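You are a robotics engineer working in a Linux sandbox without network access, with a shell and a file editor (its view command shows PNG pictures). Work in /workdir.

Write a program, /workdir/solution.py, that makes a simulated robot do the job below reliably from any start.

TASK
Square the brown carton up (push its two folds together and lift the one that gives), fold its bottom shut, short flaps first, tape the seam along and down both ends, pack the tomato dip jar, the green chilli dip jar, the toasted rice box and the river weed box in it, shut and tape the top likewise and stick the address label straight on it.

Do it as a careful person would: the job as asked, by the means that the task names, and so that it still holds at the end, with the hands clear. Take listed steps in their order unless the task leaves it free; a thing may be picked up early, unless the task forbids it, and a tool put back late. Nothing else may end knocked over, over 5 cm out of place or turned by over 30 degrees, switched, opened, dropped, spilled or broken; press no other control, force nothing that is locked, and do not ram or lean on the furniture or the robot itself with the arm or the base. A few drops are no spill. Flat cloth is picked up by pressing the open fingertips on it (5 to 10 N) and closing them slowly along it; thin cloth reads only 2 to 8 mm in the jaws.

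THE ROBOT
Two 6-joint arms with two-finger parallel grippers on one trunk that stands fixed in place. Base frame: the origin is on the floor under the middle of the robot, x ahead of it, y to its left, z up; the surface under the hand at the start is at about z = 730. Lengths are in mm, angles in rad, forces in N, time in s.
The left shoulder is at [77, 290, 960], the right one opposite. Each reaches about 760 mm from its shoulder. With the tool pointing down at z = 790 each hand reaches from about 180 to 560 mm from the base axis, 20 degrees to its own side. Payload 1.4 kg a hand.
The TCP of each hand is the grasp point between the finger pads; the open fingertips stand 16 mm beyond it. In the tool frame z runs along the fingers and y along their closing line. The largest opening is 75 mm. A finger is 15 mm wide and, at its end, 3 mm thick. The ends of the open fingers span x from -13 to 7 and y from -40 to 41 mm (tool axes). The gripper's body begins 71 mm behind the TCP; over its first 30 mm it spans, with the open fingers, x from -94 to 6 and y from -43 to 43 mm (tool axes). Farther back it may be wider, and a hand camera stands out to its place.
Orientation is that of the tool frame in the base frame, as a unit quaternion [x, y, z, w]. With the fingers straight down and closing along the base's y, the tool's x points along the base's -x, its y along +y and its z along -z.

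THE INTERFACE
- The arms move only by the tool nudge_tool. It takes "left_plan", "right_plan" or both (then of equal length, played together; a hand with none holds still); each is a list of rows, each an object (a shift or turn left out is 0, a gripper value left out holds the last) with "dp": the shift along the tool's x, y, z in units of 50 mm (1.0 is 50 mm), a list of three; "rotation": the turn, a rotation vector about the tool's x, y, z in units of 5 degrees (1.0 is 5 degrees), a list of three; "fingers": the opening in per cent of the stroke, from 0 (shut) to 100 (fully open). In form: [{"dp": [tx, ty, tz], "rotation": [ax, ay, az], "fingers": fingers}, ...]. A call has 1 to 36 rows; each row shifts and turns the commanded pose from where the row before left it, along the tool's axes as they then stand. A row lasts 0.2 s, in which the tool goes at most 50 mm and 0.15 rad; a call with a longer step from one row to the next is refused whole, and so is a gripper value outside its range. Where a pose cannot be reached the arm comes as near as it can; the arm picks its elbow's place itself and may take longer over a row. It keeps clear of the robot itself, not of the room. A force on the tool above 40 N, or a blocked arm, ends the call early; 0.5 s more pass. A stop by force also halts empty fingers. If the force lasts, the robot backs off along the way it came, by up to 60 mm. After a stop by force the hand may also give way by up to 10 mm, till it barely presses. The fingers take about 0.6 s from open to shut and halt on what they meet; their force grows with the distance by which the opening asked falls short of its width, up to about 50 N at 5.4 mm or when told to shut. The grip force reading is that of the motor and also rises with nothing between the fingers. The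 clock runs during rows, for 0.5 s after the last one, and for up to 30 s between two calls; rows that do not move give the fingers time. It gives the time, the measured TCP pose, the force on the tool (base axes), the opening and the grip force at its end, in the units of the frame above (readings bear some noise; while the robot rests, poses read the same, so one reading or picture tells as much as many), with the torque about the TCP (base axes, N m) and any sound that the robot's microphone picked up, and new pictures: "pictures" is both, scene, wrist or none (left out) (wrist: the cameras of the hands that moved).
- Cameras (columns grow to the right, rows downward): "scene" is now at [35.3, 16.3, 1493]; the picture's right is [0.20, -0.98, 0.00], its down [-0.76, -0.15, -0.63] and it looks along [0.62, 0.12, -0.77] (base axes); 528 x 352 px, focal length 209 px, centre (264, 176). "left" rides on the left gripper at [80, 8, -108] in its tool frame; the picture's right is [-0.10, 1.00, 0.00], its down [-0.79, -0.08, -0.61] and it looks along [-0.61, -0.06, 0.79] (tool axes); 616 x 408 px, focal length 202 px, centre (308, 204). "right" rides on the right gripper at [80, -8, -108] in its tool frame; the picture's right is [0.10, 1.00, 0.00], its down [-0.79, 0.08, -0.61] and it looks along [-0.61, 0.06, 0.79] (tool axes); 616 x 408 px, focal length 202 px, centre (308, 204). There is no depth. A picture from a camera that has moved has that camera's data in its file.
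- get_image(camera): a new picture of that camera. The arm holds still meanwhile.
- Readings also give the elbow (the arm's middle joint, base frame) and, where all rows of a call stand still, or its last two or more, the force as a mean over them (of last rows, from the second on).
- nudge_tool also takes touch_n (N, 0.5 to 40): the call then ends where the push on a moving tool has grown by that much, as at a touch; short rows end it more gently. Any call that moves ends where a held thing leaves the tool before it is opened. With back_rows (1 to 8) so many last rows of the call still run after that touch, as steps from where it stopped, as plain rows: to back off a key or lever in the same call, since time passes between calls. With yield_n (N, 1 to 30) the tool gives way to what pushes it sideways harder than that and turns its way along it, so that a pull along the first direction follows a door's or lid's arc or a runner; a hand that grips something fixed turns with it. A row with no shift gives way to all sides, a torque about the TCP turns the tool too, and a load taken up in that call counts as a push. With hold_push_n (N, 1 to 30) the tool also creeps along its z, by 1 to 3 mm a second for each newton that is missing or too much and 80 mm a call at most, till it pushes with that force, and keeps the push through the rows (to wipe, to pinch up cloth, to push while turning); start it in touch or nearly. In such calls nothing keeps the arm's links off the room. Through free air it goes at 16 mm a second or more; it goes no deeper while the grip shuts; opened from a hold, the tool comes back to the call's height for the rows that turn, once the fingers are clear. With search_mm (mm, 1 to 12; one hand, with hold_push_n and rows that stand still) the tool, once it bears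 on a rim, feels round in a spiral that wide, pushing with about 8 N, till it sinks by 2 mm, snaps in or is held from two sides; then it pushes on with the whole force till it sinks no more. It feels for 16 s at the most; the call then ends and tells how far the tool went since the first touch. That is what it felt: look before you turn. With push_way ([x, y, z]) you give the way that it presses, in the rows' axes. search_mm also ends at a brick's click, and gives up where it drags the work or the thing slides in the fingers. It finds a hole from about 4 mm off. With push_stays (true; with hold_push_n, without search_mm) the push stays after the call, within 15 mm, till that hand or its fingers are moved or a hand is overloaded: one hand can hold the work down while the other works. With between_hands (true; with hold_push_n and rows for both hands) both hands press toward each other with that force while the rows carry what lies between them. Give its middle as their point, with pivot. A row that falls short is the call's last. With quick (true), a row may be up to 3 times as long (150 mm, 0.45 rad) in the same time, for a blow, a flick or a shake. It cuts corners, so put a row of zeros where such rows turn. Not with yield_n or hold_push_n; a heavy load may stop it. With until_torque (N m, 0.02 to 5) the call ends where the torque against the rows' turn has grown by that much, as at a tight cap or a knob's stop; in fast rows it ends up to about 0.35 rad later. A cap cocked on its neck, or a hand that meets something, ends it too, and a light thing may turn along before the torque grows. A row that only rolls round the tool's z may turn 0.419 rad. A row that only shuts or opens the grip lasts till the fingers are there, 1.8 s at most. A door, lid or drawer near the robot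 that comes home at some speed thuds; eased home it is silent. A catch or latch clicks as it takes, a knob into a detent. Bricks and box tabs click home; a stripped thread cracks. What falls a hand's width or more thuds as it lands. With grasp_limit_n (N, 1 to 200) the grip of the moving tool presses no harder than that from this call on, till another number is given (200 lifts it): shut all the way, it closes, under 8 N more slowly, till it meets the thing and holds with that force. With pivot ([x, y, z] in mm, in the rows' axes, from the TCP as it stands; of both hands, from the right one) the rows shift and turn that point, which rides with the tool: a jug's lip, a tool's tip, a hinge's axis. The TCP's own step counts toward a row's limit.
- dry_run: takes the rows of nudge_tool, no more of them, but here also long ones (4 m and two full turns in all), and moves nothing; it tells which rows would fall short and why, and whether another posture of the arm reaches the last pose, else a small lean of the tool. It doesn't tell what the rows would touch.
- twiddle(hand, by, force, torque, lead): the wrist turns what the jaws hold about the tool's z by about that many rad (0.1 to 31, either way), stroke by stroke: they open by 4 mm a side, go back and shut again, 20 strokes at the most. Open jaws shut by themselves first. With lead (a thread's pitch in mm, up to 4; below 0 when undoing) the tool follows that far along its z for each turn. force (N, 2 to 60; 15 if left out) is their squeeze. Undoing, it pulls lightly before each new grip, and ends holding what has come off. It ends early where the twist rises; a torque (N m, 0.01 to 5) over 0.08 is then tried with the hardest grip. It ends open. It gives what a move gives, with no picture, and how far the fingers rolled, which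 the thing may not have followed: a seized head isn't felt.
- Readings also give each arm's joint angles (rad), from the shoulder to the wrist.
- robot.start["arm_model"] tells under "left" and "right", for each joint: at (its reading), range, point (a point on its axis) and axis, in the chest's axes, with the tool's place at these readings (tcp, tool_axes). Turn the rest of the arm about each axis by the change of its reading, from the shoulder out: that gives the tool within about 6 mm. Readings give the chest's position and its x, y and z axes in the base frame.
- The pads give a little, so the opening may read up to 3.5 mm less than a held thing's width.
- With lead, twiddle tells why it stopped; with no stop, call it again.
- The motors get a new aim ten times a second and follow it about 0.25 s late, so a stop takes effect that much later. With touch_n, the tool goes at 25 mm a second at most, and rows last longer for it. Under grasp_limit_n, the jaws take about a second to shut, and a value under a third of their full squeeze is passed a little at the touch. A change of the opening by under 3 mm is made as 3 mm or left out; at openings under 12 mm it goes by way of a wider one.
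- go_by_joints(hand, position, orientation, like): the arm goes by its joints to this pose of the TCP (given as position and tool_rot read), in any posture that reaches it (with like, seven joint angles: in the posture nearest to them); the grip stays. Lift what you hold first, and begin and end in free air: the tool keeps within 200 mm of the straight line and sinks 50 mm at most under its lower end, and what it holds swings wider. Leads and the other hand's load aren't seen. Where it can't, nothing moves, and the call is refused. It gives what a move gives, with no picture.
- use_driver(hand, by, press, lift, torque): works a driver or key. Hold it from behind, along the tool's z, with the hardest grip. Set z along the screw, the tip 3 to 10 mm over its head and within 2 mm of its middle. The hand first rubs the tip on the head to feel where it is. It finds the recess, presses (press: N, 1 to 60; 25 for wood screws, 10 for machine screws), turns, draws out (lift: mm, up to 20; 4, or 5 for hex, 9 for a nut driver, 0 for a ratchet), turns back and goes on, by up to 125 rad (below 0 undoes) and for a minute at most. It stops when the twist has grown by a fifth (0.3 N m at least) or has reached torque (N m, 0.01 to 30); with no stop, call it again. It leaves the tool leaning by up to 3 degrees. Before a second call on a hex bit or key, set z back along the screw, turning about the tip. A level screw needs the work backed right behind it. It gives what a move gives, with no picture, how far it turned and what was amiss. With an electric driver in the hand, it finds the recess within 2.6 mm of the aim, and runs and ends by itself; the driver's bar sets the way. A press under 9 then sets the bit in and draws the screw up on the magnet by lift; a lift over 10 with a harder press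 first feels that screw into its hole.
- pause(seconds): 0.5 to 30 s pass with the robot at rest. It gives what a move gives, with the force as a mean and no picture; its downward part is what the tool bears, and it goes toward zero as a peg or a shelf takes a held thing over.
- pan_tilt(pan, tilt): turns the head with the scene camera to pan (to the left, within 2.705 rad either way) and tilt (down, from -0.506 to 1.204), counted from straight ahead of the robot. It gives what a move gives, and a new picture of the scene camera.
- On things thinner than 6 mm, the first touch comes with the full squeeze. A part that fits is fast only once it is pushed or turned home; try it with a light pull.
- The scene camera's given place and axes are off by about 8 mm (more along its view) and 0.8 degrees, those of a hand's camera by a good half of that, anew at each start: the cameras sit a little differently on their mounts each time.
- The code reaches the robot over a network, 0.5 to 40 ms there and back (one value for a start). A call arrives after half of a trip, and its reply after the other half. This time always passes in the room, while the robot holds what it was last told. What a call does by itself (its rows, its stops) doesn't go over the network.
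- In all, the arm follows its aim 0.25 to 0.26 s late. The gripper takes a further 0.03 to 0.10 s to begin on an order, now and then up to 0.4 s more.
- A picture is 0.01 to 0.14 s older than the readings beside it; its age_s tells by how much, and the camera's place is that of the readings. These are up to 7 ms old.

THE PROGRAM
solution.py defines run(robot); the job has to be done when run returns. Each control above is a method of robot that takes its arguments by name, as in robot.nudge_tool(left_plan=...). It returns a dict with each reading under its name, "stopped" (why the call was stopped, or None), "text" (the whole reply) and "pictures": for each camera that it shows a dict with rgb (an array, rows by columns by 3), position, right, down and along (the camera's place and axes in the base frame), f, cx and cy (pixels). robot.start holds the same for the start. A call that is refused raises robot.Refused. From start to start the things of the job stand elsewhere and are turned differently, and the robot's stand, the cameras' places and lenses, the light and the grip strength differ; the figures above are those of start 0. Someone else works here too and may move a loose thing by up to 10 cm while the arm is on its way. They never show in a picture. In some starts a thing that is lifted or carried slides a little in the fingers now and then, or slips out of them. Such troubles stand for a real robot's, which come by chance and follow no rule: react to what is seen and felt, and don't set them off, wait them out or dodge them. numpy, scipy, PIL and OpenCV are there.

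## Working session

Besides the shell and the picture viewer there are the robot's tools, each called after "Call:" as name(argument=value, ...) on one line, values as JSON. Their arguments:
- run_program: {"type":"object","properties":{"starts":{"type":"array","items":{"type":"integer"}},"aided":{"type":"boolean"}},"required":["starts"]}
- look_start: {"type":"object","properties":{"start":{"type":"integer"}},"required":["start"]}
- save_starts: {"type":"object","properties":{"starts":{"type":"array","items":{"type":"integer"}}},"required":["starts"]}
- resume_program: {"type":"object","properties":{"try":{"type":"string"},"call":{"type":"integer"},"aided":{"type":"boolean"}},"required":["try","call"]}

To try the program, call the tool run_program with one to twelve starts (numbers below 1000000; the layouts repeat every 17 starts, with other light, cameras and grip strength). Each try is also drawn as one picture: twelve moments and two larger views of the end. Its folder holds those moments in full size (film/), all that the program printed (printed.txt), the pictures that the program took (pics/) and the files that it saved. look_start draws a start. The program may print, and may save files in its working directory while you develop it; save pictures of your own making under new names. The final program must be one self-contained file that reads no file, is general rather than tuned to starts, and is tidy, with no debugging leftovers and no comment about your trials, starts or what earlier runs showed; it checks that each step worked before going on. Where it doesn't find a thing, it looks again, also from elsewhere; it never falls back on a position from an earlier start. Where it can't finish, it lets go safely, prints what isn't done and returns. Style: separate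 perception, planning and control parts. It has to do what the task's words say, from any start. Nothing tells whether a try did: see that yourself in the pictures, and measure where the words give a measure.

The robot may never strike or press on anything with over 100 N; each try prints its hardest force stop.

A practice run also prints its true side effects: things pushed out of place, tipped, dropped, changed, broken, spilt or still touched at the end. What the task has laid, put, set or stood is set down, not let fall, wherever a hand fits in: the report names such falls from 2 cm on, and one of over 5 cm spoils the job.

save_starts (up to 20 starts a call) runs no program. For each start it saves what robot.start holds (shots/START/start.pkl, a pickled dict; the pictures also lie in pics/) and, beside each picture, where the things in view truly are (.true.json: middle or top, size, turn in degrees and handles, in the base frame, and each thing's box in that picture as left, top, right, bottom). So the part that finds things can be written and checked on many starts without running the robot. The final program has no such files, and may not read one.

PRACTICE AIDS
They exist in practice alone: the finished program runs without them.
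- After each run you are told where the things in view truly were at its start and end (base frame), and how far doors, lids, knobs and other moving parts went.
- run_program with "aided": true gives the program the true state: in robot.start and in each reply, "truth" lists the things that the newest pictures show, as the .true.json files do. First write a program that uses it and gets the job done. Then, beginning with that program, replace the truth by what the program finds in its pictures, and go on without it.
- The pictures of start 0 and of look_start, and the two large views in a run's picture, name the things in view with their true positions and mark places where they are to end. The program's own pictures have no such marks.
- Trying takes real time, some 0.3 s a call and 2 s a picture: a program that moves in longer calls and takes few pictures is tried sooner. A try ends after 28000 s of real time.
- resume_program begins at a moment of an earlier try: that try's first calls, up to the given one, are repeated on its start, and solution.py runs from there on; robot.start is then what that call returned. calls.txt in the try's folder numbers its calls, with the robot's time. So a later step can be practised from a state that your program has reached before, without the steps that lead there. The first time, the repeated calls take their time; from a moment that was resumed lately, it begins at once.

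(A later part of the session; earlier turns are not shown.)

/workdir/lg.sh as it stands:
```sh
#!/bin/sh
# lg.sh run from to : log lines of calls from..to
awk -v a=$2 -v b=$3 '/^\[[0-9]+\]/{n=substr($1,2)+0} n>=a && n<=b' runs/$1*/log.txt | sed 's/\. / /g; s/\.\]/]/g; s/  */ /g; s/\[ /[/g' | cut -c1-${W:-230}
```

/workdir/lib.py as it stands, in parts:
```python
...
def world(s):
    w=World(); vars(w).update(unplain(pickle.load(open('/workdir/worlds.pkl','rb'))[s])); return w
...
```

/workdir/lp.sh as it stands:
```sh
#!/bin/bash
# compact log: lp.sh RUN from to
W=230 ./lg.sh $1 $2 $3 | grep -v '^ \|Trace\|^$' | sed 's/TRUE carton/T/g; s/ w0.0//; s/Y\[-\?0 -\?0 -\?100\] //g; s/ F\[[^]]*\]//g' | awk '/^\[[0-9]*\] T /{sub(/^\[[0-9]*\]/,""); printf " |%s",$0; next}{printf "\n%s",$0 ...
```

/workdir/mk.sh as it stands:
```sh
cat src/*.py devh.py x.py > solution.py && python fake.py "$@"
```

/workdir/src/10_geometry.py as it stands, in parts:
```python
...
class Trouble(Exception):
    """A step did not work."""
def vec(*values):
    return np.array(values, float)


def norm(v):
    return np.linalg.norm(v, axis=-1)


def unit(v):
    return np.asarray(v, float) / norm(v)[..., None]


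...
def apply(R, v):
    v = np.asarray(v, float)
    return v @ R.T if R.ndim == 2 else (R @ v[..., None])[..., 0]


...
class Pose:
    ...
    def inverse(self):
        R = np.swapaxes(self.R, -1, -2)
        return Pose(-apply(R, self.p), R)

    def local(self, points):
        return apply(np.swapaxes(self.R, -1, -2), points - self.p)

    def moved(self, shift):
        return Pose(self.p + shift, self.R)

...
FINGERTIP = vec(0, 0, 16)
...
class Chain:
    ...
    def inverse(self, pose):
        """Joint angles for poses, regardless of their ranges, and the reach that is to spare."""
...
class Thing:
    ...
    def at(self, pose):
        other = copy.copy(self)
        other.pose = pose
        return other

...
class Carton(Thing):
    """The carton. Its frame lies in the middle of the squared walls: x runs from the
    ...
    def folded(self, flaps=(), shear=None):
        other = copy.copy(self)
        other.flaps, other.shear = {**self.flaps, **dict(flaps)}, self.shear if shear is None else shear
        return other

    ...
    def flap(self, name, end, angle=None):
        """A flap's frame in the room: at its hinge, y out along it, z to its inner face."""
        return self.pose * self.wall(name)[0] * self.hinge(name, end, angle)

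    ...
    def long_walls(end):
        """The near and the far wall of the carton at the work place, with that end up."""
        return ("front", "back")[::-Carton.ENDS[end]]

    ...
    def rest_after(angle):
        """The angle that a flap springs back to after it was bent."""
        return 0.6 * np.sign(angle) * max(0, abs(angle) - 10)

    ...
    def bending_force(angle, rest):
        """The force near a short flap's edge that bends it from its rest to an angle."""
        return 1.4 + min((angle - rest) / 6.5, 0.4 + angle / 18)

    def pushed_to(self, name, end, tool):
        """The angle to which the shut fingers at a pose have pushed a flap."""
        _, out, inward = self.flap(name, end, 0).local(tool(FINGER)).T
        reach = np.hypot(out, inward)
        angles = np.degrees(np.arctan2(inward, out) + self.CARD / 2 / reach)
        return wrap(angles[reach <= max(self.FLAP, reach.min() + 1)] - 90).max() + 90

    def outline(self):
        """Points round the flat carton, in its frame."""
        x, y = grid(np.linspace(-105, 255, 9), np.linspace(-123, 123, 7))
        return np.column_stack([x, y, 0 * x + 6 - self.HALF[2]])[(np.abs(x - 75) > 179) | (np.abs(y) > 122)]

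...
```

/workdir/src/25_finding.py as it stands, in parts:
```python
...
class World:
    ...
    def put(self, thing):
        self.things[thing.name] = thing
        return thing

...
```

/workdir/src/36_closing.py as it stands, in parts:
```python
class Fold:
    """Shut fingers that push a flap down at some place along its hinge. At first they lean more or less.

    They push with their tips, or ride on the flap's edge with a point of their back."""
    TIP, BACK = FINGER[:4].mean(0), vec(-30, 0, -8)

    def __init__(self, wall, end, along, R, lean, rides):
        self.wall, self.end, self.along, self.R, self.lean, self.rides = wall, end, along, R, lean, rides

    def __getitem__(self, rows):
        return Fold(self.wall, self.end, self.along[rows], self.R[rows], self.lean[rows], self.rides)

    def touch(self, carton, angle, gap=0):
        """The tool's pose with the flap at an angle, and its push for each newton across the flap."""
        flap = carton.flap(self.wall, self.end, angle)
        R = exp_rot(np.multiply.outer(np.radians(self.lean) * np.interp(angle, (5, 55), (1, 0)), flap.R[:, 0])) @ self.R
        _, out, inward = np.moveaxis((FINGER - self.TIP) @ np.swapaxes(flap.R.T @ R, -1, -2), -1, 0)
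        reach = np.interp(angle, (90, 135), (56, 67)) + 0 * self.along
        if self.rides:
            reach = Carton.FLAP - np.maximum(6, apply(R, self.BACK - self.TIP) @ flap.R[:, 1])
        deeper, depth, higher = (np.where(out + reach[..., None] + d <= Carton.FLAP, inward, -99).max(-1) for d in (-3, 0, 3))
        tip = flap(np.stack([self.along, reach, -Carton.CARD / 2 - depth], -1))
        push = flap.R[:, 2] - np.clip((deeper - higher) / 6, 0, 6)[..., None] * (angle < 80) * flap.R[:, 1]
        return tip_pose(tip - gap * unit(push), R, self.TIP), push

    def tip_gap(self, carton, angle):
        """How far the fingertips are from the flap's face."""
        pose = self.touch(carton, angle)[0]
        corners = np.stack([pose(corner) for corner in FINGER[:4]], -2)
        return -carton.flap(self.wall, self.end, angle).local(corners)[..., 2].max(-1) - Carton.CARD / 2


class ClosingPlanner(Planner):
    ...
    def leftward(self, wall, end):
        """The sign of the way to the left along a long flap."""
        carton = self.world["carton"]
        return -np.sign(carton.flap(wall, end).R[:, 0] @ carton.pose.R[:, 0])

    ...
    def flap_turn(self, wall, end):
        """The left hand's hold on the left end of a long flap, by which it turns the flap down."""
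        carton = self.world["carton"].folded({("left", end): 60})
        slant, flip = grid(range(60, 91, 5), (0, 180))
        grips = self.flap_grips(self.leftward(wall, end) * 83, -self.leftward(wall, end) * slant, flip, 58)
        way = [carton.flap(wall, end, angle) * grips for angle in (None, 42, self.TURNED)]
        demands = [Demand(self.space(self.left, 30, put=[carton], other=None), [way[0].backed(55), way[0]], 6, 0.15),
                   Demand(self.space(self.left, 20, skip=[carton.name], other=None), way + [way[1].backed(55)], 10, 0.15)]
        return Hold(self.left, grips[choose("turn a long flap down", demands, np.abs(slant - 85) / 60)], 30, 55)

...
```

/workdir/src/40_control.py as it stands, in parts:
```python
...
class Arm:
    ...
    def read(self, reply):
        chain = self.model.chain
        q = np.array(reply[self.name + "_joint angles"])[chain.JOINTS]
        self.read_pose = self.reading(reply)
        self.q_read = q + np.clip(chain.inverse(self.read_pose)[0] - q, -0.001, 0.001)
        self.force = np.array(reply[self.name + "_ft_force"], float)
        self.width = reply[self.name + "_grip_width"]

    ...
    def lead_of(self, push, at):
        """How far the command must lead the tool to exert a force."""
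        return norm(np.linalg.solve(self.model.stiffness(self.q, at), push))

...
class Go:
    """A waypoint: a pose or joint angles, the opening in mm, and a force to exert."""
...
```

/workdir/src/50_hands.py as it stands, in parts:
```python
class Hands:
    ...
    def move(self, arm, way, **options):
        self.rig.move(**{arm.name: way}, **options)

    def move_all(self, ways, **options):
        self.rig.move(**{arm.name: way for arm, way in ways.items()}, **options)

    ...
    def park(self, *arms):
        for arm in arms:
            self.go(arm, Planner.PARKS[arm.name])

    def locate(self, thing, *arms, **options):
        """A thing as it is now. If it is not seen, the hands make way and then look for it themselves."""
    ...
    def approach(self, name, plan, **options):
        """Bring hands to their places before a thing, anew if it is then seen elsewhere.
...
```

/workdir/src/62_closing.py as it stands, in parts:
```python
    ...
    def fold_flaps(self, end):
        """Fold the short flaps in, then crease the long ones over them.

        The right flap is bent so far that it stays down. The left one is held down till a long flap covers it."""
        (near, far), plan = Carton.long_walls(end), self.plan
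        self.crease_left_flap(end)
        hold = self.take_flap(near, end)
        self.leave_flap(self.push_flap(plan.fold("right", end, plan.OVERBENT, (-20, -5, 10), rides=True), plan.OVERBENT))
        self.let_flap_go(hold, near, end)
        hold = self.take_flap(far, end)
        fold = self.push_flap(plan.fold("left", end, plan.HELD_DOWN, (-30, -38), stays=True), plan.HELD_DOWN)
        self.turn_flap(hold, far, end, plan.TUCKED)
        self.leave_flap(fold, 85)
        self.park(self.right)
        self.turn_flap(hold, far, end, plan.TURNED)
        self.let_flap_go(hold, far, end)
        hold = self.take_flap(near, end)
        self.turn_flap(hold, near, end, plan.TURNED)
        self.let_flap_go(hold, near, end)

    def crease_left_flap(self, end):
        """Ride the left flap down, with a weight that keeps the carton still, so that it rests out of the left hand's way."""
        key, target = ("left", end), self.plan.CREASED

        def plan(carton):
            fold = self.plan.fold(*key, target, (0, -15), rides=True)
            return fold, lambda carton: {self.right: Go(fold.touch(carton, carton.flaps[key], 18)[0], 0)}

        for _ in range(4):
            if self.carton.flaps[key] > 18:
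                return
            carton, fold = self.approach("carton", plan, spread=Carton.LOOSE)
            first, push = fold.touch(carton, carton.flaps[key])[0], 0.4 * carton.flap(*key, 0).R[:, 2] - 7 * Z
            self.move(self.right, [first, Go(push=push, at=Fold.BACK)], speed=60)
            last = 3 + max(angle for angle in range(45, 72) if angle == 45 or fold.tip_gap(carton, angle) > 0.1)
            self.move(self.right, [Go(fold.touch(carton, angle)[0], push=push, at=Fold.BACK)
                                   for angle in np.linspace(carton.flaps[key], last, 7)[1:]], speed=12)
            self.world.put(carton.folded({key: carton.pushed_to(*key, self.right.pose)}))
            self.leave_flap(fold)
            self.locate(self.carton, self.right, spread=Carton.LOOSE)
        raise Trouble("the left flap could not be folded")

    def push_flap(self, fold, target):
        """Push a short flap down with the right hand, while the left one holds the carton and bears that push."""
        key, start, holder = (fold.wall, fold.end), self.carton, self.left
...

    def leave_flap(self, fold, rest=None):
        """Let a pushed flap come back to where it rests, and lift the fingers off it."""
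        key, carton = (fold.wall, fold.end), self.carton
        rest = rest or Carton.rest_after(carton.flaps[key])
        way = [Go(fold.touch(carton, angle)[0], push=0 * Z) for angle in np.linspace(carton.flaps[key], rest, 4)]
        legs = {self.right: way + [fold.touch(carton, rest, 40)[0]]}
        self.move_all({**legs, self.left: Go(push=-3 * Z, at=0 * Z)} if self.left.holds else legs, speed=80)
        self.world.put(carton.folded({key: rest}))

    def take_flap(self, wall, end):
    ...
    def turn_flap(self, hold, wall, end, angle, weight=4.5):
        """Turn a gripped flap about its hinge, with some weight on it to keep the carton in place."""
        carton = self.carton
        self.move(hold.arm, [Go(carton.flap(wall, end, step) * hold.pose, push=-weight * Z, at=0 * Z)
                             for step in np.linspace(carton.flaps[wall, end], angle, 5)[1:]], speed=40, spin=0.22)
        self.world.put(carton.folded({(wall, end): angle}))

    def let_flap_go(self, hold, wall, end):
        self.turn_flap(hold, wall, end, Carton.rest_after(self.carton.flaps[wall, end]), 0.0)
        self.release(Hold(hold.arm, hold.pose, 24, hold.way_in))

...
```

```bash
cd /workdir; cat src/60_job.py; ./lp.sh 085 191 260 | cut -c1-260 | tail -45
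```

```text
# ======================================================================
# The job
# ======================================================================

class Job(Hands):
    """The steps of the job. Each can be begun anew after trouble."""

    def __init__(self, rig):
        super().__init__(rig)
        self.place = self.gun_home = None

    @property
    def carton(self):
        return self.world["carton"]

    def survey(self):
        """Find everything, and calibrate the arms and the cameras on it."""
        self.world.put(Thing("surroundings", [block((100, 900), (-900, 900), (0, 90)),
                                              block((690, 900), (-900, 900), (0, 400))]))
        self.park(self.left, self.right)
        first, views = self.eyes.find_table(), []
        if "carton" not in self.world.things:
            self.seek(Carton())
        for arm in (self.right, self.left):
            postures = self.plan.lookouts(arm, Planner.flat_frame(self.carton.pose).p, 11, (250, 400), 50)
            while postures:
                q = postures.pop(int(np.argmin([np.abs(q - arm.q_goal).max() for q in postures])))
                try:
                    self.go(arm, q, 0)
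                except Trouble:
                    continue
                views.append(self.rig.look(arm.name))
            self.park(arm)
        if not self.eyes.calibrate(first, views):
            raise Trouble("the cameras could not be calibrated")
        view = self.rig.look("scene")
        for kind in (Gun(), Label(), *GOODS):
            if kind.name not in self.world.things:
                self.seek(kind)
            elif not self.eyes.fit([view], self.world[kind.name], leeway(2, 2), 8):
                self.locate(self.world[kind.name])
        self.gun_home, self.place = self.world["tape gun"].pose, self.plan.work_place()

    def seek(self, kind):
        """Look all over the table, with both hands' cameras, for a thing that has not been seen yet."""
        for arm, side in ((self.left, 1), (self.right, -1)):
            for q in self.plan.lookouts(arm, self.world.table.pose((-100, 200 * side, 0)), 3, (280, 420), 50):
                self.go(arm, q)
                if self.eyes.discover(self.rig.look(arm.name), kind):
                    return self.park(arm)
            self.park(arm)
        raise Trouble(f"the {kind.name} was not found")

    # ---------------------------------------------------------------- making room

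    def clear(self, rooms, better_not=()):
        """Take the goods out of some rooms, if possible to places that are outside further ones too."""
        for _ in range(10):
            inside = [good for good in self.world.goods() if good.gap(rooms) < 0]
            if not inside:
                return
            movable = next((good for good in inside if self.plan.move_away(good, rooms, better_not)), None)
            if movable:
                self.move_away(movable.name, rooms, better_not)
            else:
                self.get_at(inside[0], rooms)
        raise Trouble("the table could not be cleared")

    def get_at(self, good, rooms):
        """Make it easier to take a good: take away a neighbour that is in the way, or pull it nearer."""
        around = [*rooms, Solid(good.pose, (190, 190, 400), True)]
        for other in sorted(self.world.goods(), key=lambda other: norm(other.pose.p - good.pose.p))[1:]:
            if other.gap(around[-1:]) < 0 and self.plan.move_away(other, around):
                return self.move_away(other.name, around, ())
        if isinstance(good, Jar):
            raise Trouble(f"no way was found to move the {good.name}")

        def plan(packet):
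            arm, touch, _ = chosen = self.plan.pull(packet)
            return chosen, lambda packet: {arm: Go(touch.pose(packet.pose, 30 * Z), 0)}
        packet, (arm, touch, goal) = self.approach(good.name, plan)
        self.drag(packet.pose, goal, {arm: touch}, 3.5)
        self.locate(packet.at(goal), arm)

    def move_away(self, name, rooms, better_not):
        def plan(good):
            chosen = self.plan.move_away(good, rooms, better_not)
            if not chosen:
                raise Trouble(f"no way was found to move the {name}")
            hold = chosen[0]
            return chosen, lambda good: {hold.arm: Go(hold.hover(good.pose), hold.opening)}
        good, (hold, goal) = self.approach(name, plan)
        hold = self.pick(good, hold)
        self.locate(self.set_down(good, hold, goal), hold.arm)

    def make_room(self):
        """Drag the flat carton to where both hands can square it, with the goods out of their way."""
        def here():
            return Planner.flat_frame(self.carton.pose)

        def squaring_room(frame):
            return [solid.placed(frame) for solid in self.plan.squaring_room()]

        work_room = [*self.plan.work_room(self.place), Planner.FAR_ROOM]
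        self.locate(self.carton)
        for _ in range(3):
            if self.plan.fold_pitches(here()):
                far = any(good.gap([Planner.FAR_ROOM]) < 0 for good in self.world.goods())
                return far and self.clear([Planner.FAR_ROOM, *squaring_room(here())], work_room)
            goal, haste = self.plan.squaring_place()
            self.clear(Planner.swept_room(here(), goal, haste) + squaring_room(goal), work_room)
            for _ in range(6):
                if self.plan.fold_pitches(here()) or np.all(np.less(here().gap(goal), (4, 0.03))):
                    break
                self.drag_carton(goal, haste)
        raise Trouble("the flat carton could not be brought to a place where it can be squared")

    def drag_carton(self, goal, haste):
        def plan(carton):
            start = Planner.flat_frame(carton.pose)
            length, angle = start.gap(goal)
            end = slide(start, goal, np.minimum(1, min(0.65 / (angle + 1e-3), 1 / haste if length > 40 else 1)), haste)
            touches = self.plan.carton_drag(start, end)
            return (touches, end), lambda carton: {
                arm: Go(touch.pose(Planner.flat_frame(carton.pose), 30 * Z), 0) for arm, touch in touches.items()}
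        carton, (touches, end) = self.approach("carton", plan)
        self.drag(Planner.flat_frame(carton.pose), end, touches, 4.0)
        self.locate(carton.at(end * Planner.flat_frame(carton.pose).inverse() * carton.pose), self.left, self.right)

    # ---------------------------------------------------------------- squaring and standing

    def square(self, attempt=0):
        """Push the folds together, lift the right one, and overbend the walls so that they rest square."""
        arms, heights = (self.left, self.right), (None, (9.0, 7.0, 11.0)[attempt % 3])

        def legs(frame, pitches, places, pushes=(None, None)):
            ways = {}
            for arm, side, pitch, place, height, push in zip(arms, (-1, 1), pitches, places, heights, pushes):
                ways[arm] = Planner.fold_tool(frame, side, pitch, *place, height)
                ways[arm].push = None if push is None else frame.R @ push
            return ways

        def plan(carton):
            pitches = self.plan.fold_pitches(Planner.flat_frame(carton.pose))
            if not pitches:
                raise Trouble("the carton lies where it cannot be squared")
            return pitches, lambda carton: legs(Planner.flat_frame(carton.pose), pitches, ((-192, 18), (192, 24)))

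        def tips():
            return np.array([frame.local(arm.pose(leg.at))[::2] for arm, leg in legs(frame, pitches, ((0, 0), (0, 0))).items()])

        def push(rise, force):
            """Have the right fold where it is when its wall has risen by that angle."""
            place = fold + 150 * vec(cos(rise) - 1, sin(rise) - sin(Carton.FLAT))
            way = unit(vec(foot[0] - place[0], 0, (foot[1] - place[1]) * np.interp(rise, (50, 80), (1, 0))))
            self.bear(legs(frame, pitches, (foot, place), (-force * way[0] * X - Z, force * way)), speed=80)

        carton, pitches = self.approach("carton", plan)
        frame = Planner.flat_frame(carton.pose)
        self.move_all(legs(frame, pitches, ((-192, -1), (192, 5)), (-1.5 * Z, -1.5 * Z)), speed=30)
        self.move_all(legs(frame, pitches, zip((-179, 179), tips()[:, 1]), (1.5 * (X - Z), -1.5 * (X + Z))), speed=30)
        foot, fold = tips()
        for rise, force in ((2.1, 3.5), (8, 10), (9, 18 + 3 * min(attempt, 2)), (14, 13), (22, 9), (30, 7), (40, 6)):
            push(rise, force)
        if fold[0] - foot[0] - norm(np.subtract(*tips())) < 8:
            for rise, force in ((30, 4), (15, 3), (3, 1)):
                push(rise, force)
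            raise Trouble("the fold did not give")
        for rise, force in ((55, 5), (70, 4), (85, 3), (100, 2.5)):
            push(rise, force)
        for height in (135, 115):
            self.move_all(legs(frame, pitches, (foot, (fold[0] - 165, height)), (-0.5 * Z, -3 * Z)), speed=40)
        self.move(self.left, [legs(frame, pitches, [place], [0 * Z])[self.left] for place in Planner.FOLD_WAYS[-1][-2:]])
        for height in (80, 55, 40):
            self.move(self.right, Planner.fold_tool(frame, 1, pitches[1], fold[0] - 165, height).to, speed=60)
        self.world.put(carton.folded(shear=135))
        self.park(self.left)
        self.move(self.right, Go(Planner.fold_tool(frame, 1, pitches[1], fold[0] - 150, 195).to, push=0 * Z), speed=45)
        self.world.put(carton.folded(shear=87))
        self.park(self.right)
        if abs(self.locate(self.carton, self.left, spread=Carton.LOOSE).shear - 88) > 12:
            raise Trouble("the carton did not stay square")

    def upend(self, end):
        """Take the lying carton by its upper long flap and stand it with that end up."""
        def entry(carton, wall, hold, bend):
            return Pose((carton.flap(wall, end) * hold.pose).p, (carton.flap(wall, end, bend) * hold.pose).R)

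        def plan(carton):
            wall, hold, bend, _ = chosen = self.plan.upend(end, self.place)
            return chosen, lambda carton: {hold.arm: Go(entry(carton, wall, hold, bend).backed(hold.way_in), hold.opening)}

        carton, (wall, hold, bend, goal) = self.approach("carton", plan, spread=Carton.LOOSE)
        arm = hold.arm
        self.move(arm, entry(carton, wall, hold, bend), speed=80)
        self.move(arm, Go((carton.flap(wall, end, bend) * hold.pose).moved(8 * Z), 30), speed=60)
        self.grip_card(hold)
        self.move(arm, [carton.at(Planner.upending(carton, goal, part)).flap(wall, end, bend * max(0, 1 - 3 * part))
                        * hold.pose for part in np.linspace(0, 1, 7)[1:]])
        self.stand(carton.at(goal).folded({(wall, end): 0}), wall, end, hold)

    def stand(self, carton, wall, end, hold):
        """Lower the carton, held by a flap, to where it is to stand, and let it go."""
        self.world.put(carton)
        self.move(hold.arm, carton.flap(wall, end) * hold.pose, speed=50)
        self.rig.settle(hold.arm, within=2.5, tries=2)
        self.release(Hold(hold.arm, hold.pose, 30, 60))
        self.locate(carton, hold.arm, spread=Carton.LOOSE)

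    def bring_to_place(self, end):
        """Carry the standing carton by a flap to the work place, unless it is there."""
        goal = self.carton.standing(self.place, end)

        def plan(carton):
            wall, hold = chosen = self.plan.shift(end, goal)
            return chosen, lambda carton: {hold.arm: Go(hold.hover(carton.flap(wall, end)), hold.opening)}

        self.clear([*self.plan.work_room(self.place), Planner.FAR_ROOM])
        for _ in range(3):
            length, angle = self.carton.pose.gap(goal)
            if length < 14 and angle < 0.1:
                return
            carton, (wall, hold) = self.approach("carton", plan, spread=Carton.LOOSE)
            self.move(hold.arm, carton.flap(wall, end) * hold.pose, speed=80)
            self.grip_card(hold)
            self.move(hold.arm, [(carton.at(carton.pose.towards(goal, part)).flap(wall, end) * hold.pose).moved(22 * Z)
                                 for part in np.linspace(0, 1, 4)], speed=100)
            self.stand(carton.at(goal), wall, end, hold)
        raise Trouble("the carton could not be brought to the work place")

[192] R [413 -185 988] lag[0 1 0] w29.6
[192] plan fold 0.2s Fold(left 0.0 z[-2 23 -97] x[-52 83 21])
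[193] R [404 -43 986] lag[-1 0 -2]
[195] find ['right'] carton [492 -161 853] yaw -52 Y[-1 0 -100] sh 85 Bb=-9 Bt=-3 | moved [3 -2 -2] | T [496 -159 854] yaw -51 sh 85 Bb=-8
[196] R [405 -44 982] lag[1 1 -0]
[197] R [409 -50 965] lag[-0 2 0] p[0 -0 -7] | T [496 -159 854] yaw -51 sh 85 Bb=-8
[199] R [439 -101 925] lag[4 1 6] p[0 -0 -7] | T [495 -159 854] yaw -51 sh 85 Bb=-8 Lb=52
[201] R [418 -62 982] lag[-0 0 4]
[203] find ['right'] carton [498 -166 853] yaw -52 Y[-1 0 -100] sh 86 Fb=-3 Bb=-9 Lb=24 | moved [6 -5 -0] | T [502 -166 854] yaw -51 sh 86 Bb=-8 Lb=24
[203] plan flap_turn 0.0s Hold(left <[83 58 0] x[9 -100 0] z[-100 -9 0]> 30)
[204] R [129 -566 989] lag[2 1 -4]
[205] L [361 -120 966] lag[0 0 -1] w29.6
[207] find ['left'] carton [496 -165 853] yaw -51 sh 85 Bb=-9 Bt=-3 Lb=25 | moved [-2 1 0] | T [502 -166 854] yaw -51 sh 86 Bb=-8 Lb=24
[208] L [361 -117 963] lag[-1 -1 0] w29.6
[209] L [359 -118 963] lag[1 -0 0] w29.6
[210] L [391 -162 961] lag[2 1 -3] w29.6
[211] L [391 -162 962] lag[2 1 -3] w2.6
[211] plan fold 0.3s Fold(right 20.0 z[12 -20 -97] x[32 -92 23])
[212] R [575 -307 981] lag[2 -0 0] | T [507 -176 854] yaw -51 Y[1 0 -100] sh 86 Bb=-8 Lb=24
[215] R [577 -307 980] lag[0 0 2] | T [507 -176 854] yaw -51 Y[1 0 -100] sh 86 Bb=-8 Lb=24
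[217] R [578 -307 982] lag[-1 0 -1] | T [507 -176 854] yaw -51 Y[1 0 -100] sh 86 Bb=-8 Lb=24
[219] R [578 -307 980] lag[-1 0 2] | T [507 -176 854] yaw -51 Y[1 0 -100] sh 86 Bb=-8 Lb=24
[221] R [576 -304 968] lag[-2 2 -3] p[-0 -0 -6] | T [507 -176 854] yaw -52 sh 86 Bb=-8 Lb=24
[223] L [391 -164 966] lag[3 3 -7] p[0 -1 -3] w2.6 R [563 -285 962] lag[-3 5 -2] p[-0 1 -6] | T [508 -176 854] yaw -52 sh 86 Rb=18 Bb=-8 Lb=24
[225] L [392 -164 965] lag[2 2 -7] p[1 -1 -3] w2.6 R [543 -258 938] lag[7 -10 14] p[-1 1 -6] | T [508 -176 854] yaw -52 sh 86 Rb=47 Bb=-8 Lb=24
[227] L [391 -164 965] lag[3 3 -7] p[1 -2 -3] w2.6 R [539 -248 925] lag[-5 5 -1] p[-1 2 -4] | T [508 -176 854] yaw -52 sh 94 Rb=55 Bb=-8 Lb=24
[229] L [391 -164 965] lag[2 3 -6] p[1 -1 -3] w2.6 R [543 -246 925] lag[-13 7 -9] p[-1 1 -5] | T [508 -176 854] yaw -52 sh 94 Rb=56 Bb=-8 Lb=24
[231] L [391 -164 964] lag[2 3 -6] p[1 -2 -3] w2.6 R [543 -246 924] lag[-13 9 -9] p[-1 2 -7] | T [508 -176 854] yaw -52 sh 94 Rb=56 Bb=-8 Lb=24
[233] L [391 -164 964] lag[3 3 -6] p[1 -2 -3] w2.6 R [548 -246 922] lag[-18 9 -8] p[-1 2 -9] | T [508 -176 854] yaw -52 sh 94 Rb=57 Bb=-8 Lb=24
[235] L [391 -164 964] lag[3 3 -6] p[1 -2 -3] w2.6 R [550 -247 922] lag[-21 9 -7] p[-1 2 -10] | T [508 -176 854] yaw -51 sh 94 Rb=58 Bb=-8 Lb=24
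[237] L [391 -164 964] lag[3 3 -6] p[2 -3 -3] w2.6 R [551 -247 921] lag[-22 9 -6] p[-2 3 -12] | T [508 -176 854] yaw -51 sh 94 Rb=59 Bb=-8 Lb=24
[239] L [391 -164 964] lag[3 3 -5] p[2 -3 -3] w2.6 R [552 -247 921] lag[-23 9 -6] p[-2 3 -14] | T [508 -176 854] yaw -51 sh 94 Rb=59 Bb=-8 Lb=24
[241] L [391 -164 964] lag[3 3 -6] p[2 -3 -3] w2.6 R [553 -247 922] lag[-23 9 -6] p[-2 3 -14] | T [508 -176 854] yaw -51 sh 94 Rb=59 Bb=-8 Lb=24
[243] L [390 -164 964] lag[3 3 -6] p[2 -4 -3] w2.6 R [552 -247 921] lag[-23 9 -5] p[-2 4 -14] | T [508 -176 854] yaw -51 sh 94 Rb=60 Bb=-8 Lb=24
[245] L [390 -164 964] lag[3 3 -6] p[2 -3 -3] w2.6 R [552 -247 921] lag[-23 9 -6] p[-2 3 -14] | T [508 -176 854] yaw -51 sh 94 Rb=60 Bb=-8 Lb=24
[247] L [390 -164 964] lag[3 3 -6] p[2 -3 -3] w2.6 R [552 -247 921] lag[-23 9 -6] p[-2 3 -14] | T [508 -176 854] yaw -51 sh 94 Rb=60 Bb=-8 Lb=24
[249] L [390 -164 964] lag[3 3 -6] p[2 -3 -3] w2.6 R [552 -247 921] lag[-23 9 -6] p[-2 3 -14] | T [508 -176 854] yaw -51 sh 94 Rb=60 Bb=-8 Lb=24
[251] L [390 -164 964] lag[3 3 -6] p[2 -3 -3] w2.6 R [552 -247 921] lag[-23 8 -5] p[-2 3 -14] | T [507 -176 854] yaw -51 sh 94 Rb=60 Bb=-8 Lb=24
[253] L [390 -165 963] lag[4 3 -5] p[2 -3 -3] w2.6 R [552 -247 921] lag[-23 9 -6] p[-2 3 -14] | T [507 -176 854] yaw -51 sh 94 Rb=60 Bb=-8 Lb=24
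<run_path>.Trouble: the right flap did not go down
[254] !! Trouble('the right flap did not go down') fold_flaps:2340 push_flap:2396
```

```bash
cd /workdir; grep -n "FINGER\b\|FINGERTIP =" src/10_geometry.py | head; sed -n '/^FINGER/,+8p' src/10_geometry.py; sed -n '/^def hand_balls/,/^class Space/p' src/30_planning.py; sed -n '/^class Touch/,/^def aims/p' src/35_plans.py; sed -n '/    def space/,/    def lookouts/p;/    def flap_grips/,/    def upend/p' src/35_plans.py
```

```text
171:FINGERTIP = vec(0, 0, 16)
181:FINGER = finger_outline()
186:    return FINGER[np.argmax(apply(np.swapaxes(R, -1, -2), way) @ FINGER[:4].T, -1)]
536:        _, out, inward = self.flap(name, end, 0).local(tool(FINGER)).T
FINGERTIP = vec(0, 0, 16)


def finger_outline():
    """Points on the four long edges of the shut fingers, in the tool's frame; the tip's corners first."""
    z, back, side = grid(range(16, -40, -2), (0, 1), (1, -1))
    x = np.where(back, np.interp(-z, (-16, 0, 20, 35, 45), (-13, -22, -42, -62, -94)), 6.5)
    return np.column_stack([x, side * np.interp(-z, (-16, 20, 55), (3, 10, 25)), z])

FINGER = finger_outline()


def foremost(R, way):
    """The corner of the shut fingertips that leads along a way."""
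    return FINGER[np.argmax(apply(np.swapaxes(R, -1, -2), way) @ FINGER[:4].T, -1)]


def tip_pose(point, R, tip=FINGERTIP):
def hand_balls(opening):
    """Balls (x, y, z, radius) that fill the gripper, in the tool's frame; fingertips first."""
    balls = []
    for z, xs, out, radius in ((13, (-9, 2), 1.5, 3), (4, (-14, -6, 2), 1.5, 4), (-10, (-25, -12, 0), 2, 6),
                               (-28, (-44, -24, -3), 5, 9), (-55, (-80, -57, -33, -8), 11, 14)):
        balls += [(x, side * (opening / 2 + out), z, radius) for side in (1, -1) for x in xs]
    balls += [(x, y, -84, 16) for x in (-80, -56, -32, -8) for y in (-29, 0, 29)]
    balls += [(-44, 0, z, 31) for z in (-115, -140, -170)]
    balls += [(x, 0, -118, 10) for x in (0, 25, 50)] + [(86, 0, -116, 24)]
    return np.array(balls, float)


TIP_BALLS, FINGER_BALLS = 10, 22
ARM_RADII = vec(34, 44, 36, 36, 38, 40, 58, 42, 42)


def body_balls(model, q, opening, held=None):
    """Centres and radii of the balls that fill an arm and what it holds."""
    tool, points, directions = model.links(q)
    hand = hand_balls(opening)
    hand = hand if held is None else np.vstack([hand, held])
    centres = tool.p[..., None, :] + hand[:, :3] @ np.swapaxes(tool.R, -1, -2)
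    shoulder, elbow, wrist, swivel = np.moveaxis(points[..., 1:5, :], -2, 0)
    arm = [swivel - 68 * model.chain.side * directions[..., 4, :]]
    arm += [wrist + (elbow - wrist) * part for part in (0, 0.2, 0.4, 0.6, 0.8, 1)]
    arm += [elbow + (shoulder - elbow) * part for part in (0.3, 0.6)]
    return np.concatenate([centres, np.stack(arm, -2)], -2), np.concatenate([hand[:, 3], ARM_RADII])


def distance_to(solids, centres, radii):
    """The least distance of each set of balls from some solids."""
    least = np.full(centres.shape[:-2], 200.0)
    low, high = centres.min(tuple(range(centres.ndim - 1))), centres.max(tuple(range(centres.ndim - 1)))
    for solid in solids:
        reach = np.abs(solid.pose.R) @ solid.half + 120
        if (solid.pose.p + reach > low).all() and (solid.pose.p - reach < high).all():
            least = np.minimum(least, (solid.distance(centres) - radii).min(-1))
    return least


def distance_between(first, second):
    """The least distance between two sets of balls."""
    (a, a_radii), (b, b_radii) = first, second
    squares = (a ** 2).sum(-1)[..., None] + (b ** 2).sum(-1)[..., None, :] - 2 * a @ np.swapaxes(b, -1, -2)
    return (np.sqrt(np.maximum(squares, 0)) - a_radii[:, None] - b_radii).min((-1, -2))


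class Space:
class Touch:
    """A fingertip on a point of a thing. The point is in the thing's frame, the tool's R in the room's."""

    def __init__(self, point, R, tip):
        self.point, self.R, self.tip = point, R, tip

    def pose(self, frame, shift=0):
        return tip_pose(frame(self.point) + shift, self.R, self.tip)


class Hold:
    """A grip on a thing: the tool's pose in the thing's frame, and the opening and the length of the way in."""

    def __init__(self, arm, pose, opening, way_in):
        self.arm, self.pose, self.opening, self.way_in = arm, pose, opening, way_in

    def hover(self, frame):
        return (frame * self.pose).backed(self.way_in)

    def settled(self, part):
        """The grip after the thing has turned some part of the way to lie flush between the pads."""
        closing = self.pose.R[:, 1]
        turn = cross(closing, unit(closing * (1, 1, 0)))
        return Pose(self.pose.p, exp_rot(part * turn) @ self.pose.R)


def aims(arm, point, pitches, swings=range(-45, 46, 15), rolls=range(-120, 121, 20)):
    def space(self, arm, opening=None, put=(), touch=(), skip=(), other="as it is", **options):
        """An arm's room, with some things put elsewhere, some to be touched and some left out."""
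        things = {**self.world.things, **{thing.name: thing for thing in put}}
        left_out = [*skip, *[thing.name for thing in touch]]
        return Space(arm.model, arm.opening if opening is None else opening,
                     [solid for name, thing in things.items() if name not in left_out for solid in thing.solids()],
                     [solid for thing in touch for solid in thing.solids()],
                     self.other(arm).balls() if isinstance(other, str) else other, arm.held, **options)

    def lookouts(self, arm, point, count, distances, room):
    def flap_grips(along, slant, flip, depth=53.0):
        """Tool poses in a flap's frame, with the fingers astride it and pointing at its hinge but for a slant."""
        return Pose(np.stack(np.broadcast_arrays(along, depth, 0.0), -1), rz(slant) @ axes(-Y, X) @ rz(flip))

    @staticmethod
    def upending(carton, goal, part):
```

```bash
cd /workdir; sed -n '/^class Space/,$p' src/30_planning.py; cat devh.py | head -150
```

```text
class Space:
    """The room as one arm finds it.

    The whole arm keeps off the solids, and off the balls of the other arm. The first
    few balls of the fingers, and what the hand holds, may touch what is near."""
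    BODY = [Solid(Pose((-20, 0, 868)), (390, 1000, 56)), Solid(Pose((0, 0, 1200)), (80, 80, 620), True)]

    def __init__(self, model, opening, solids, near=(), other=None, held=None, free_balls=TIP_BALLS):
        self.model, self.opening, self.other, self.held = model, opening, other, held
        self.solids, self.near, self.free_balls = [*self.BODY, *solids], list(near), free_balls

    def balls(self, q):
        return body_balls(self.model, q, self.opening, self.held)

    def clearance(self, q):
        centres, radii = self.balls(q)
        least = distance_to(self.solids, centres, radii)
        if self.near:
            rest = np.r_[self.free_balls:len(hand_balls(0)), -len(ARM_RADII):0]
            least = np.minimum(least, distance_to(self.near, centres[..., rest, :], radii[rest]))
        if self.other is not None:
            least = np.minimum(least, distance_between((centres, radii), self.other) - 10)
        return least

    def passable(self, a, b, floor):
        count = 2 + int(np.abs((b - a) * vec(500, 500, 400, 260, 200, 110)).sum() / 22)
        q = np.linspace(a, b, count)
        return (self.clearance(q) >= floor(q)).all()

    def route(self, start, goal):
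        """Joint waypoints from start to goal through free air, with room to spare if there is any."""
        try:
            return self.route_with(18.0, start, goal)
        except Trouble:
            return self.route_with(6.0, start, goal)

    def route_with(self, margin, start, goal):
        ends = np.array([start, goal])
        places, slack = self.model.forward(ends), np.minimum(self.clearance(ends), margin) - 1.5

        def floor(q):
            length, angle = places.gap(self.model.forward(q)[:, None])
            return np.minimum(margin, (slack + 0.1 * (length + 100 * angle)).min(1))

        if self.passable(start, goal, floor):
            return [goal]
        outs, ins = self.escapes(start, floor), self.escapes(goal, floor)
        ways = sorted(([start, a, b, goal] for a in outs for b in ins), key=lambda way: norm(np.diff(way, axis=0)).sum())
        for way in ways:
            if self.passable(way[1], way[2], floor):
                return self.shortened(way, floor)
        way = self.grow_trees(*[max(side, key=lambda q: self.clearance(q)) for side in (outs, ins)], floor)
        return self.shortened([start, *way, goal], floor)

    def escapes(self, q, floor):
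        """A posture itself, and those that are freely reached from it by backing and rising."""
        pose = self.model.forward(q)
        back, up = vec((0, 60, 40, 0, 60, 0), (70, 0, 70, 140, 140, 220))
        joints, margin = self.model.inverse(pose.backed(back[:, None]).moved(up[:, None] * Z))
        return [q] + [other for other in joints[margin > 0.03] if self.passable(q, other, floor)]

    def grow_trees(self, start, goal, floor):
        trees, random = [([start], [None]), ([goal], [None])], np.random.default_rng(0)
        low = np.maximum(np.minimum(start, goal) - 0.9, self.model.chain.low + 0.1)
        high = np.minimum(np.maximum(start, goal) + 0.9, self.model.chain.high - 0.1)

        def extend(tree, target, step):
            nodes, parents = tree
            i = int(np.argmin(norm(np.array(nodes) - target)))
            q = nodes[i] + (target - nodes[i]) * min(1, step / (norm(target - nodes[i]) + 1e-9))
            if not self.passable(nodes[i], q, floor):
                return False
            nodes.append(q)
            parents.append(i)
            return True

        def branch(tree):
            i, way = len(tree[0]) - 1, []
            while i is not None:
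                way.append(tree[0][i])
                i = tree[1][i]
            return way

        for n in range(600):
            one, other = trees[n % 2], trees[1 - n % 2]
            target = random.uniform(low, high)
            if n % 4 < 2:
                target = np.clip(random.normal(one[0][random.integers(len(one[0]))], 0.25), low, high)
            if extend(one, target, 0.4) and extend(other, one[0][-1], 9):
                return branch(trees[0])[::-1] + branch(trees[1])[1:]
        raise Trouble("no free way for the arm was found")

    def shortened(self, way, floor):
        short, i = [], 0
        while i < len(way) - 1:
            i = next(j for j in range(len(way) - 1, i, -1) if j == i + 1 or self.passable(way[i], way[j], floor))
            short.append(way[i])
        return short


class Demand:
    """Rows of tool poses that an arm has to reach, with so much room (mm) and so much play (rad)."""

    def __init__(self, space, poses, room=15.0, play=0.25):
        self.space, self.room = space, room
        self.q, margin = space.model.inverse(Pose.stack(poses, 1))
        self.suppleness = np.minimum(margin.min(1) / play, 1)
        self.suppleness[np.abs(np.diff(self.q, axis=1)).max((1, 2), initial=0) > 2.0] = -1

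    def roominess(self, rows):
        return self.space.clearance(self.q[rows]).min(1) / self.room


def ranked(demands, cost, count=1):
    """The best few rows that meet all demands, each with its score: 1 at best, less its cost."""
    merit = np.min([demand.suppleness for demand in demands], 0)
    cost = np.broadcast_to(cost, merit.shape)
    order = np.nonzero((merit > 0) & np.isfinite(cost))[0]
    order, best = order[np.argsort((cost - merit)[order], kind="stable")], []
    for first in range(0, len(order), 60):
        rows = order[first:first + 60]
        if len(best) == count and (merit - cost)[rows[0]] <= best[-1][1]:
            break
        for demand in demands:
            if len(rows):
                merit[rows] = np.minimum(merit[rows], demand.roominess(rows))
                rows = rows[merit[rows] > 0]
        best = sorted(best + list(zip(rows, (merit - cost)[rows])), key=lambda pair: -pair[1])[:count]
    return best


def best_of(options, what):
    """The rest of the option whose first item, its score, is the highest."""
    if not options:
        raise Trouble(f"no way was found to {what}")
    return max(options, key=lambda option: option[0])[1:]


def choose(what, demands, cost):
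    return best_of([(score, row) for row, score in ranked(demands, cost)], what)[0]


# ---------------------------------------------------------------- dev only
import pickle, os, sys, time, traceback
np.set_printoptions(precision=1, suppress=True, linewidth=200)
KEEP = ("command", "q_command", "q_goal", "lead", "push", "trim", "fingers", "load", "held", "holds", "adrift", "told_fingers", "read_pose", "q_read", "force", "width")
LOG, ARMS = [], {}


def plain(o):
    if isinstance(o, Arm): return ("Arm", o.name)
    if isinstance(o, Pose): return ("Pose", o.p.copy(), o.R.copy())
    if isinstance(o, dict): return {k: plain(v) for k, v in o.items()}
    if isinstance(o, (list, tuple)): return type(o)(plain(v) for v in o)
    if hasattr(o, "__dict__") and type(o).__name__ in globals(): return ("Obj", type(o).__name__, plain(vars(o)))
    return copy.deepcopy(o)


def unplain(o):
    if isinstance(o, tuple) and o and isinstance(o[0], str):
        if o[0] == "Arm": return ARMS[o[1]]
        if o[0] == "Pose": return Pose(o[1], o[2])
        if o[0] == "Obj":
            x = object.__new__(globals()[o[1]]); vars(x).update(unplain(o[2])); return x
    if isinstance(o, dict): return {k: unplain(v) for k, v in o.items()}
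    if isinstance(o, (list, tuple)): return type(o)(unplain(v) for v in o)
    return o


def log(*a): LOG.append(f"[{DevRig.n}] " + " ".join(map(str, a)))
def say(*a): log(*a); print(LOG[-1])


def describe(t):
    if t is None: return "None"
    o = f"{t.name[:6]} {t.pose.p.round(0)} yaw {heading(t.pose.R[:, 0]):.0f}"
    if isinstance(t, Carton):
        o += f" Y{(100 * t.pose.R[:, 1]).round(0)} sh {t.shear:.0f} " + " ".join(f"{w[0].upper()}{e[0]}={a:.0f}" for (w, e), a in t.flaps.items() if abs(a) > 2.5)
    return o


def true_carton(seen):
    T = {tuple(k.split()[2:4]): t for k, t in seen.items() if k.startswith("brown carton") and "inside" not in k}
    if len(T) < 3: return None
    c = Carton(Pose(), 90)
    for k, t in T.items():
        if k in c.flaps: c.flaps[k] = t["now"]
        if k[1:] == ("wall",): c.shear = 180 - t["now"] if k[0] == "back" else t["now"]
    P = c.panels(); A = [P[k or ("front", "wall")].pose.p for k in T]; B = [t["centre"] for t in T.values()]
    for k, t in T.items():
        if k in c.flaps: A.append(c.flap(*k).p); B.append(t["pivot"])
    A, B = np.array(A), np.array(B, float)
    R = Rotation.align_vectors(B - B.mean(0), A - A.mean(0))[0].as_matrix()
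    return c.at(Pose(B.mean(0) - R @ A.mean(0), R))


class DevRig(Rig):
    n = 0

    def __init__(self, robot):
        super().__init__(robot); ARMS.update(self.arms); self.views, self.seen = [], {}

    def call(self, control, **k):
        r = super().call(control, **k); DevRig.n += 1; self.last = r
        if r.get("truth"): self.seen = {t["name"]: t for t in r["truth"]}
        for l in r["text"].split("\n"):
            if l and not l.startswith(("stopped", "taken", "time", "left_", "right_", "chest", "head", "pictures", "left joints", "right joints", "truth")) and "so far" not in l: log("   >>", l[:200])
        if r.get("stopped"): log("   STOP", r["stopped"][:200])
        return r

    def play(self, steps, options):
        try: super().play(steps, options)
        finally: log("    ", *[f"{a.name[0].upper()} {a.pose(FINGERTIP).round(0)} lag{(a.goal(FINGERTIP) - a.pose(FINGERTIP)).round(0)}" + f" p{a.push.round(0)} F{a.force.round(0)}" * bool(a.push.any()) + f" w{a.width:.1f}" for a in steps])

    def look(self, camera):
        v = super().look(camera)
        self.views.append(plain(dict({k: x for k, x in vars(v).items() if k != "cache"}, n=self.n, truth=self.last.get("truth"))))
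        return v


class DevJob(Job):
    def __init__(self, robot):
        real, self.snaps = robot.start, {}
        self.S = int(os.getcwd().split("start")[-1].split("/")[0]) if "start" in os.getcwd() else START
        if RESUME:
            self.snaps = pickle.load(open(f"/workdir/runs/{RESUME[0].replace('*', str(self.S))}/snaps.pkl", "rb"))
            robot.start = self.snaps["start"]
        self.snaps["start"] = robot.start
        super().__init__(DevRig(robot)); robot.start = real
        if RESUME:
            s = unplain(self.snaps[RESUME[1]]); DevRig.n = s["n"]
            self.snaps = {k: v for k, v in self.snaps.items() if k == "start" or v["n"] <= s["n"]}
            for h, a in self.rig.arms.items(): vars(a).update(s[h]); a.model.calibration = s["cal"][h]
            self.rig.calibration.scene = s["cal"]["scene"]; vars(self.world).update(s["world"]); vars(self).update(s["job"])
        find = self.eyes.find

        def logged(thing, *arms, **k):
            seen = find(thing, *arms, **k); t = ""
            if isinstance(thing, Carton): t = describe(true_carton(self.rig.seen))
            else: t = [(v["centre"], v["yaw"], v["tilt"]) for n, v in self.rig.seen.items() if n.endswith(thing.name)]
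            log("find", [a.name for a in arms], describe(seen), "| moved", seen and (seen.pose.p - thing.pose.p).round(0), "| TRUE", t)
            return seen
        self.eyes.find = logged

    def mark(self, name):
        s = {h: {k: getattr(a, k) for k in KEEP} for h, a in self.rig.arms.items()}
        s.update(n=DevRig.n, cal={"scene": self.rig.calibration.scene, **{h: a.model.calibration for h, a in self.rig.arms.items()}}, world=vars(self.world),
                 job={k: v for k, v in vars(self).items() if k not in ("rig", "left", "right", "world", "eyes", "plan", "snaps", "S")})
        self.snaps[name] = plain(s); say("==", name)

    def peek(self, tag="", cam="scene"):
        self.rig.look(cam); log(tag, "TRUE", describe(true_carton(self.rig.seen)))

    def save(self):
        pickle.dump(self.snaps, open("snaps.pkl", "wb")); pickle.dump(self.rig.views, open("views.pkl", "wb"))
        open("log.txt", "w").write("\n".join(LOG) + "\n"); print("calls", DevRig.n)


def _trace(cls, *names):
    for name in names:
        def wrapped(self, *a, _f=getattr(cls, name), _n=name, **k):
            t = time.process_time(); r = _f(self, *a, **k)
            log("plan", _n, f"{time.process_time() - t:.1f}s", brief(r)); return r
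        setattr(cls, name, wrapped)


def brief(r):
    if isinstance(r, Pose): return f"<{r.p.round(0)} x{(100 * r.R[:, 0]).round(0)} z{(100 * r.R[:, 2]).round(0)}>"
    if isinstance(r, Hold): return f"Hold({r.arm.name} {brief(r.pose)} {r.opening})"
    if isinstance(r, Touch): return f"Touch({r.point} z{(100 * r.R[:, 2]).round(0)} x{(100 * r.R[:, 0]).round(0)})"
    if isinstance(r, Fold): return f"Fold({r.wall} {r.along} z{(100 * r.R[:, 2]).round(0)} x{(100 * r.R[:, 0]).round(0)})"
    if isinstance(r, dict): return " ".join(brief(v) for v in r.values())
    if isinstance(r, (list, tuple)): return " ".join(brief(v) for v in r)
    return str(r)


_trace(ClosingPlanner, "fold", "flap_turn", "shutting")
_trace(Planner, *[n for n, f in vars(Planner).items() if callable(f) and not isinstance(f, staticmethod) and n not in
                  ("__init__", "other", "space", "lookouts", "press", "picks", "free_spots", "fold_demands", "squaring_room", "work_room")])


def run(robot):
    j = DevJob(robot)
    try: main(j)
    except Exception as e:
        log(traceback.format_exc()); say("!!", repr(e), *[f"{f.name}:{f.lineno}" for f in traceback.extract_tb(e.__traceback__)[2:]])
        j.snaps["fail"] = dict(n=DevRig.n, world=plain(vars(j.world)))
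    finally: j.save()
```

```bash
cd /workdir; python3 - <<'E'
import re
p='src/36_closing.py'; s=open(p).read()
s=s.replace("vec(-30, 0, -8)","vec(-23, 0, 2)")
s=s.replace("""        reach = np.interp(angle, (90, 135), (56, 67)) + 0 * self.along
        if self.rides:
            reach = Carton.FLAP - np.maximum(6, apply(R, self.BACK - self.TIP) @ flap.R[:, 1])
""","""        reach = np.interp(angle, (90, 135), (58, 66)) + 0 * self.along
        if self.rides:
            riding = Carton.FLAP - apply(R, self.BACK - self.TIP) @ flap.R[:, 1]
            reach = riding + (reach - riding) * np.interp(angle, (55, 75), (0, 1))
""")
s=s.replace("self.leftward(wall, end) * 83, -self.leftward(wall, end) * slant, flip, 58)","self.leftward(wall, end) * 90, -self.leftward(wall, end) * slant, flip, 61)")
open(p,'w').write(s)
p='src/10_geometry.py'; s=open(p).read()
s=s.replace("""    def outline(self):
        \"\"\"Points round the flat""","""    def gripped_at(self, name, end, tool):
        \"\"\"The angle of a flap that lies between the pads of a tool.\"\"\"
        _, out, inward = self.flap(name, end, 0).R.T @ tool.R[:, 1]
        return (np.degrees(np.arctan2(-out, inward)) + 60) % 180 - 60

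    def outline(self):
        \"\"\"Points round the flat""")
open(p,'w').write(s)
p='src/62_closing.py'; s=open(p).read()
a=s.index("        (near, far), plan = Carton.long_walls(end), self.plan"); b=s.index("    def leave_flap")
s=s[:a]+'''        (near, far), plan = Carton.long_walls(end), self.plan
        self.crease_left_flap(end)
        hold = self.take_flap(far, end)
        self.leave_flap(self.push_flap(self.reach_flap("right", end, plan.OVERBENT, (20, 5, -10), rides=True), plan.OVERBENT))
        fold = self.push_flap(self.reach_flap("left", end, plan.HELD_DOWN, (-30, -38), stays=True), plan.HELD_DOWN)
        self.turn_flap(hold, far, end, plan.TUCKED)
        self.leave_flap(fold, 85)
        self.park(self.right)
        self.turn_flap(hold, far, end, plan.TURNED)
        self.let_flap_go(hold, far, end)
        hold = self.take_flap(near, end)
        self.turn_flap(hold, near, end, plan.TURNED)
        self.let_flap_go(hold, near, end)

    def crease_left_flap(self, end):
        """Ride the left flap down, so that it rests out of the left hand's way."""
        for _ in range(4):
            if self.carton.flaps["left", end] > 18:
                return
            self.leave_flap(self.reach_flap("left", end, self.plan.CREASED, (0, -15), rides=True))
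            self.locate(self.carton, self.right, spread=Carton.LOOSE)
        raise Trouble("the left flap could not be folded")

    def reach_flap(self, wall, end, target, alongs, **how):
        """Bring the right fingertips to a short flap's face.

        Fingers that ride take its edge along till then, with a weight that keeps the carton still."""
        key = (wall, end)

        def plan(carton):
            fold = self.plan.fold(*key, target, alongs, **how)
            return fold, lambda carton: {self.right: Go(fold.touch(carton, carton.flaps[key], 18)[0], 0)}

        carton, fold = self.approach("carton", plan, spread=Carton.LOOSE)
        self.move(self.right, fold.touch(carton, carton.flaps[key])[0], speed=60)
        if fold.rides:
            push = 0.4 * carton.flap(*key, 0).R[:, 2] - 7 * Z
            last = 3 + max(angle for angle in range(45, 72) if angle == 45 or fold.tip_gap(carton, angle) > 0.1)
            self.move(self.right, Go(push=push, at=Fold.BACK), speed=60)
            self.move(self.right, [Go(fold.touch(carton, angle)[0], push=push, at=Fold.BACK)
                                   for angle in np.linspace(carton.flaps[key], last, 7)[1:]], speed=12)
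            self.world.put(carton.folded({key: carton.pushed_to(*key, self.right.pose)}))
        return fold

    def push_flap(self, fold, target):
        """Push a short flap on with the right fingertips, while the left hand holds the carton and bears that push."""
        key, start, holder = (fold.wall, fold.end), self.carton, self.left
        angle, held, extra = start.flaps[key], holder.pose.p, 0.0
        rest = Carton.rest_after(angle) if fold.rides else angle
        for _ in range(16):
            goal = min(angle + 16, target + 5)
            pose, way = fold.touch(self.carton, goal)[0], fold.touch(self.carton, (angle + goal) / 2)[1]
            push = unit(way) * np.clip(norm(way) * (Carton.bending_force(goal, rest) + extra), 0, 15)
            self.move_all({self.right: Go(pose, push=push),
                           holder: Go(push=-push * (1, 1, 0) - 3 * Z, at=holder.goal.local(pose.p) / 2)}, speed=20)
            carton = start.at(start.pose.moved((holder.pose.p - held) * (1, 1, 0)))
            angle = carton.pushed_to(*key, self.right.pose)
            self.world.put(carton.folded({key: angle}))
            extra += 0.6 * np.radians(goal - angle) * 60 / self.right.lead_of(unit(way), FINGERTIP)
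            if angle > target - 1.5:
                return fold
        raise Trouble(f"the {fold.wall} flap did not go down")

'''+s[b:]
a=s.index("        carton = self.carton\n        self.move(hold.arm, [Go(carton.flap(wall, end, step)"); b=s.index("        self.world.put(carton.folded({(wall, end): angle}))")
s=s[:a]+'''        carton, now = self.carton, self.carton.gripped_at(wall, end, hold.arm.goal)
        grip = carton.flap(wall, end, now).inverse() * hold.arm.goal
        self.move(hold.arm, [Go(carton.flap(wall, end, step) * grip, push=-weight * Z, at=0 * Z)
                             for step in np.linspace(now, angle, 5)[1:]], speed=40, spin=0.22)
'''+s[b:]
open(p,'w').write(s)
E
./mk.sh 5 2>&1 | tail -5; grep -n "plan fold\|plan flap" /tmp/fk/log5.txt
```

```text
5 2s ok calls 285
2:[192] plan fold 0.2s Fold(left 0.0 z[ -7.  32. -95.] x[-52.  80.  31.])
13:[200] plan flap_turn 0.0s Hold(left <[-90.  61.   0.] x[  -9. -100.    0.] z[100.  -9.   0.]> 30)
20:[205] plan fold 0.3s Fold(right -5.0 z[ 12. -20. -97.] x[ 56. -79.  23.])
48:[231] plan fold 0.7s Fold(left -30.0 z[  7.  28. -96.] x[-67. -70. -25.])
79:[260] plan flap_turn 0.0s Hold(left <[90. 61.  0.] x[ 17. -98.   0.] z[-98. -17.   0.]> 30)
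```

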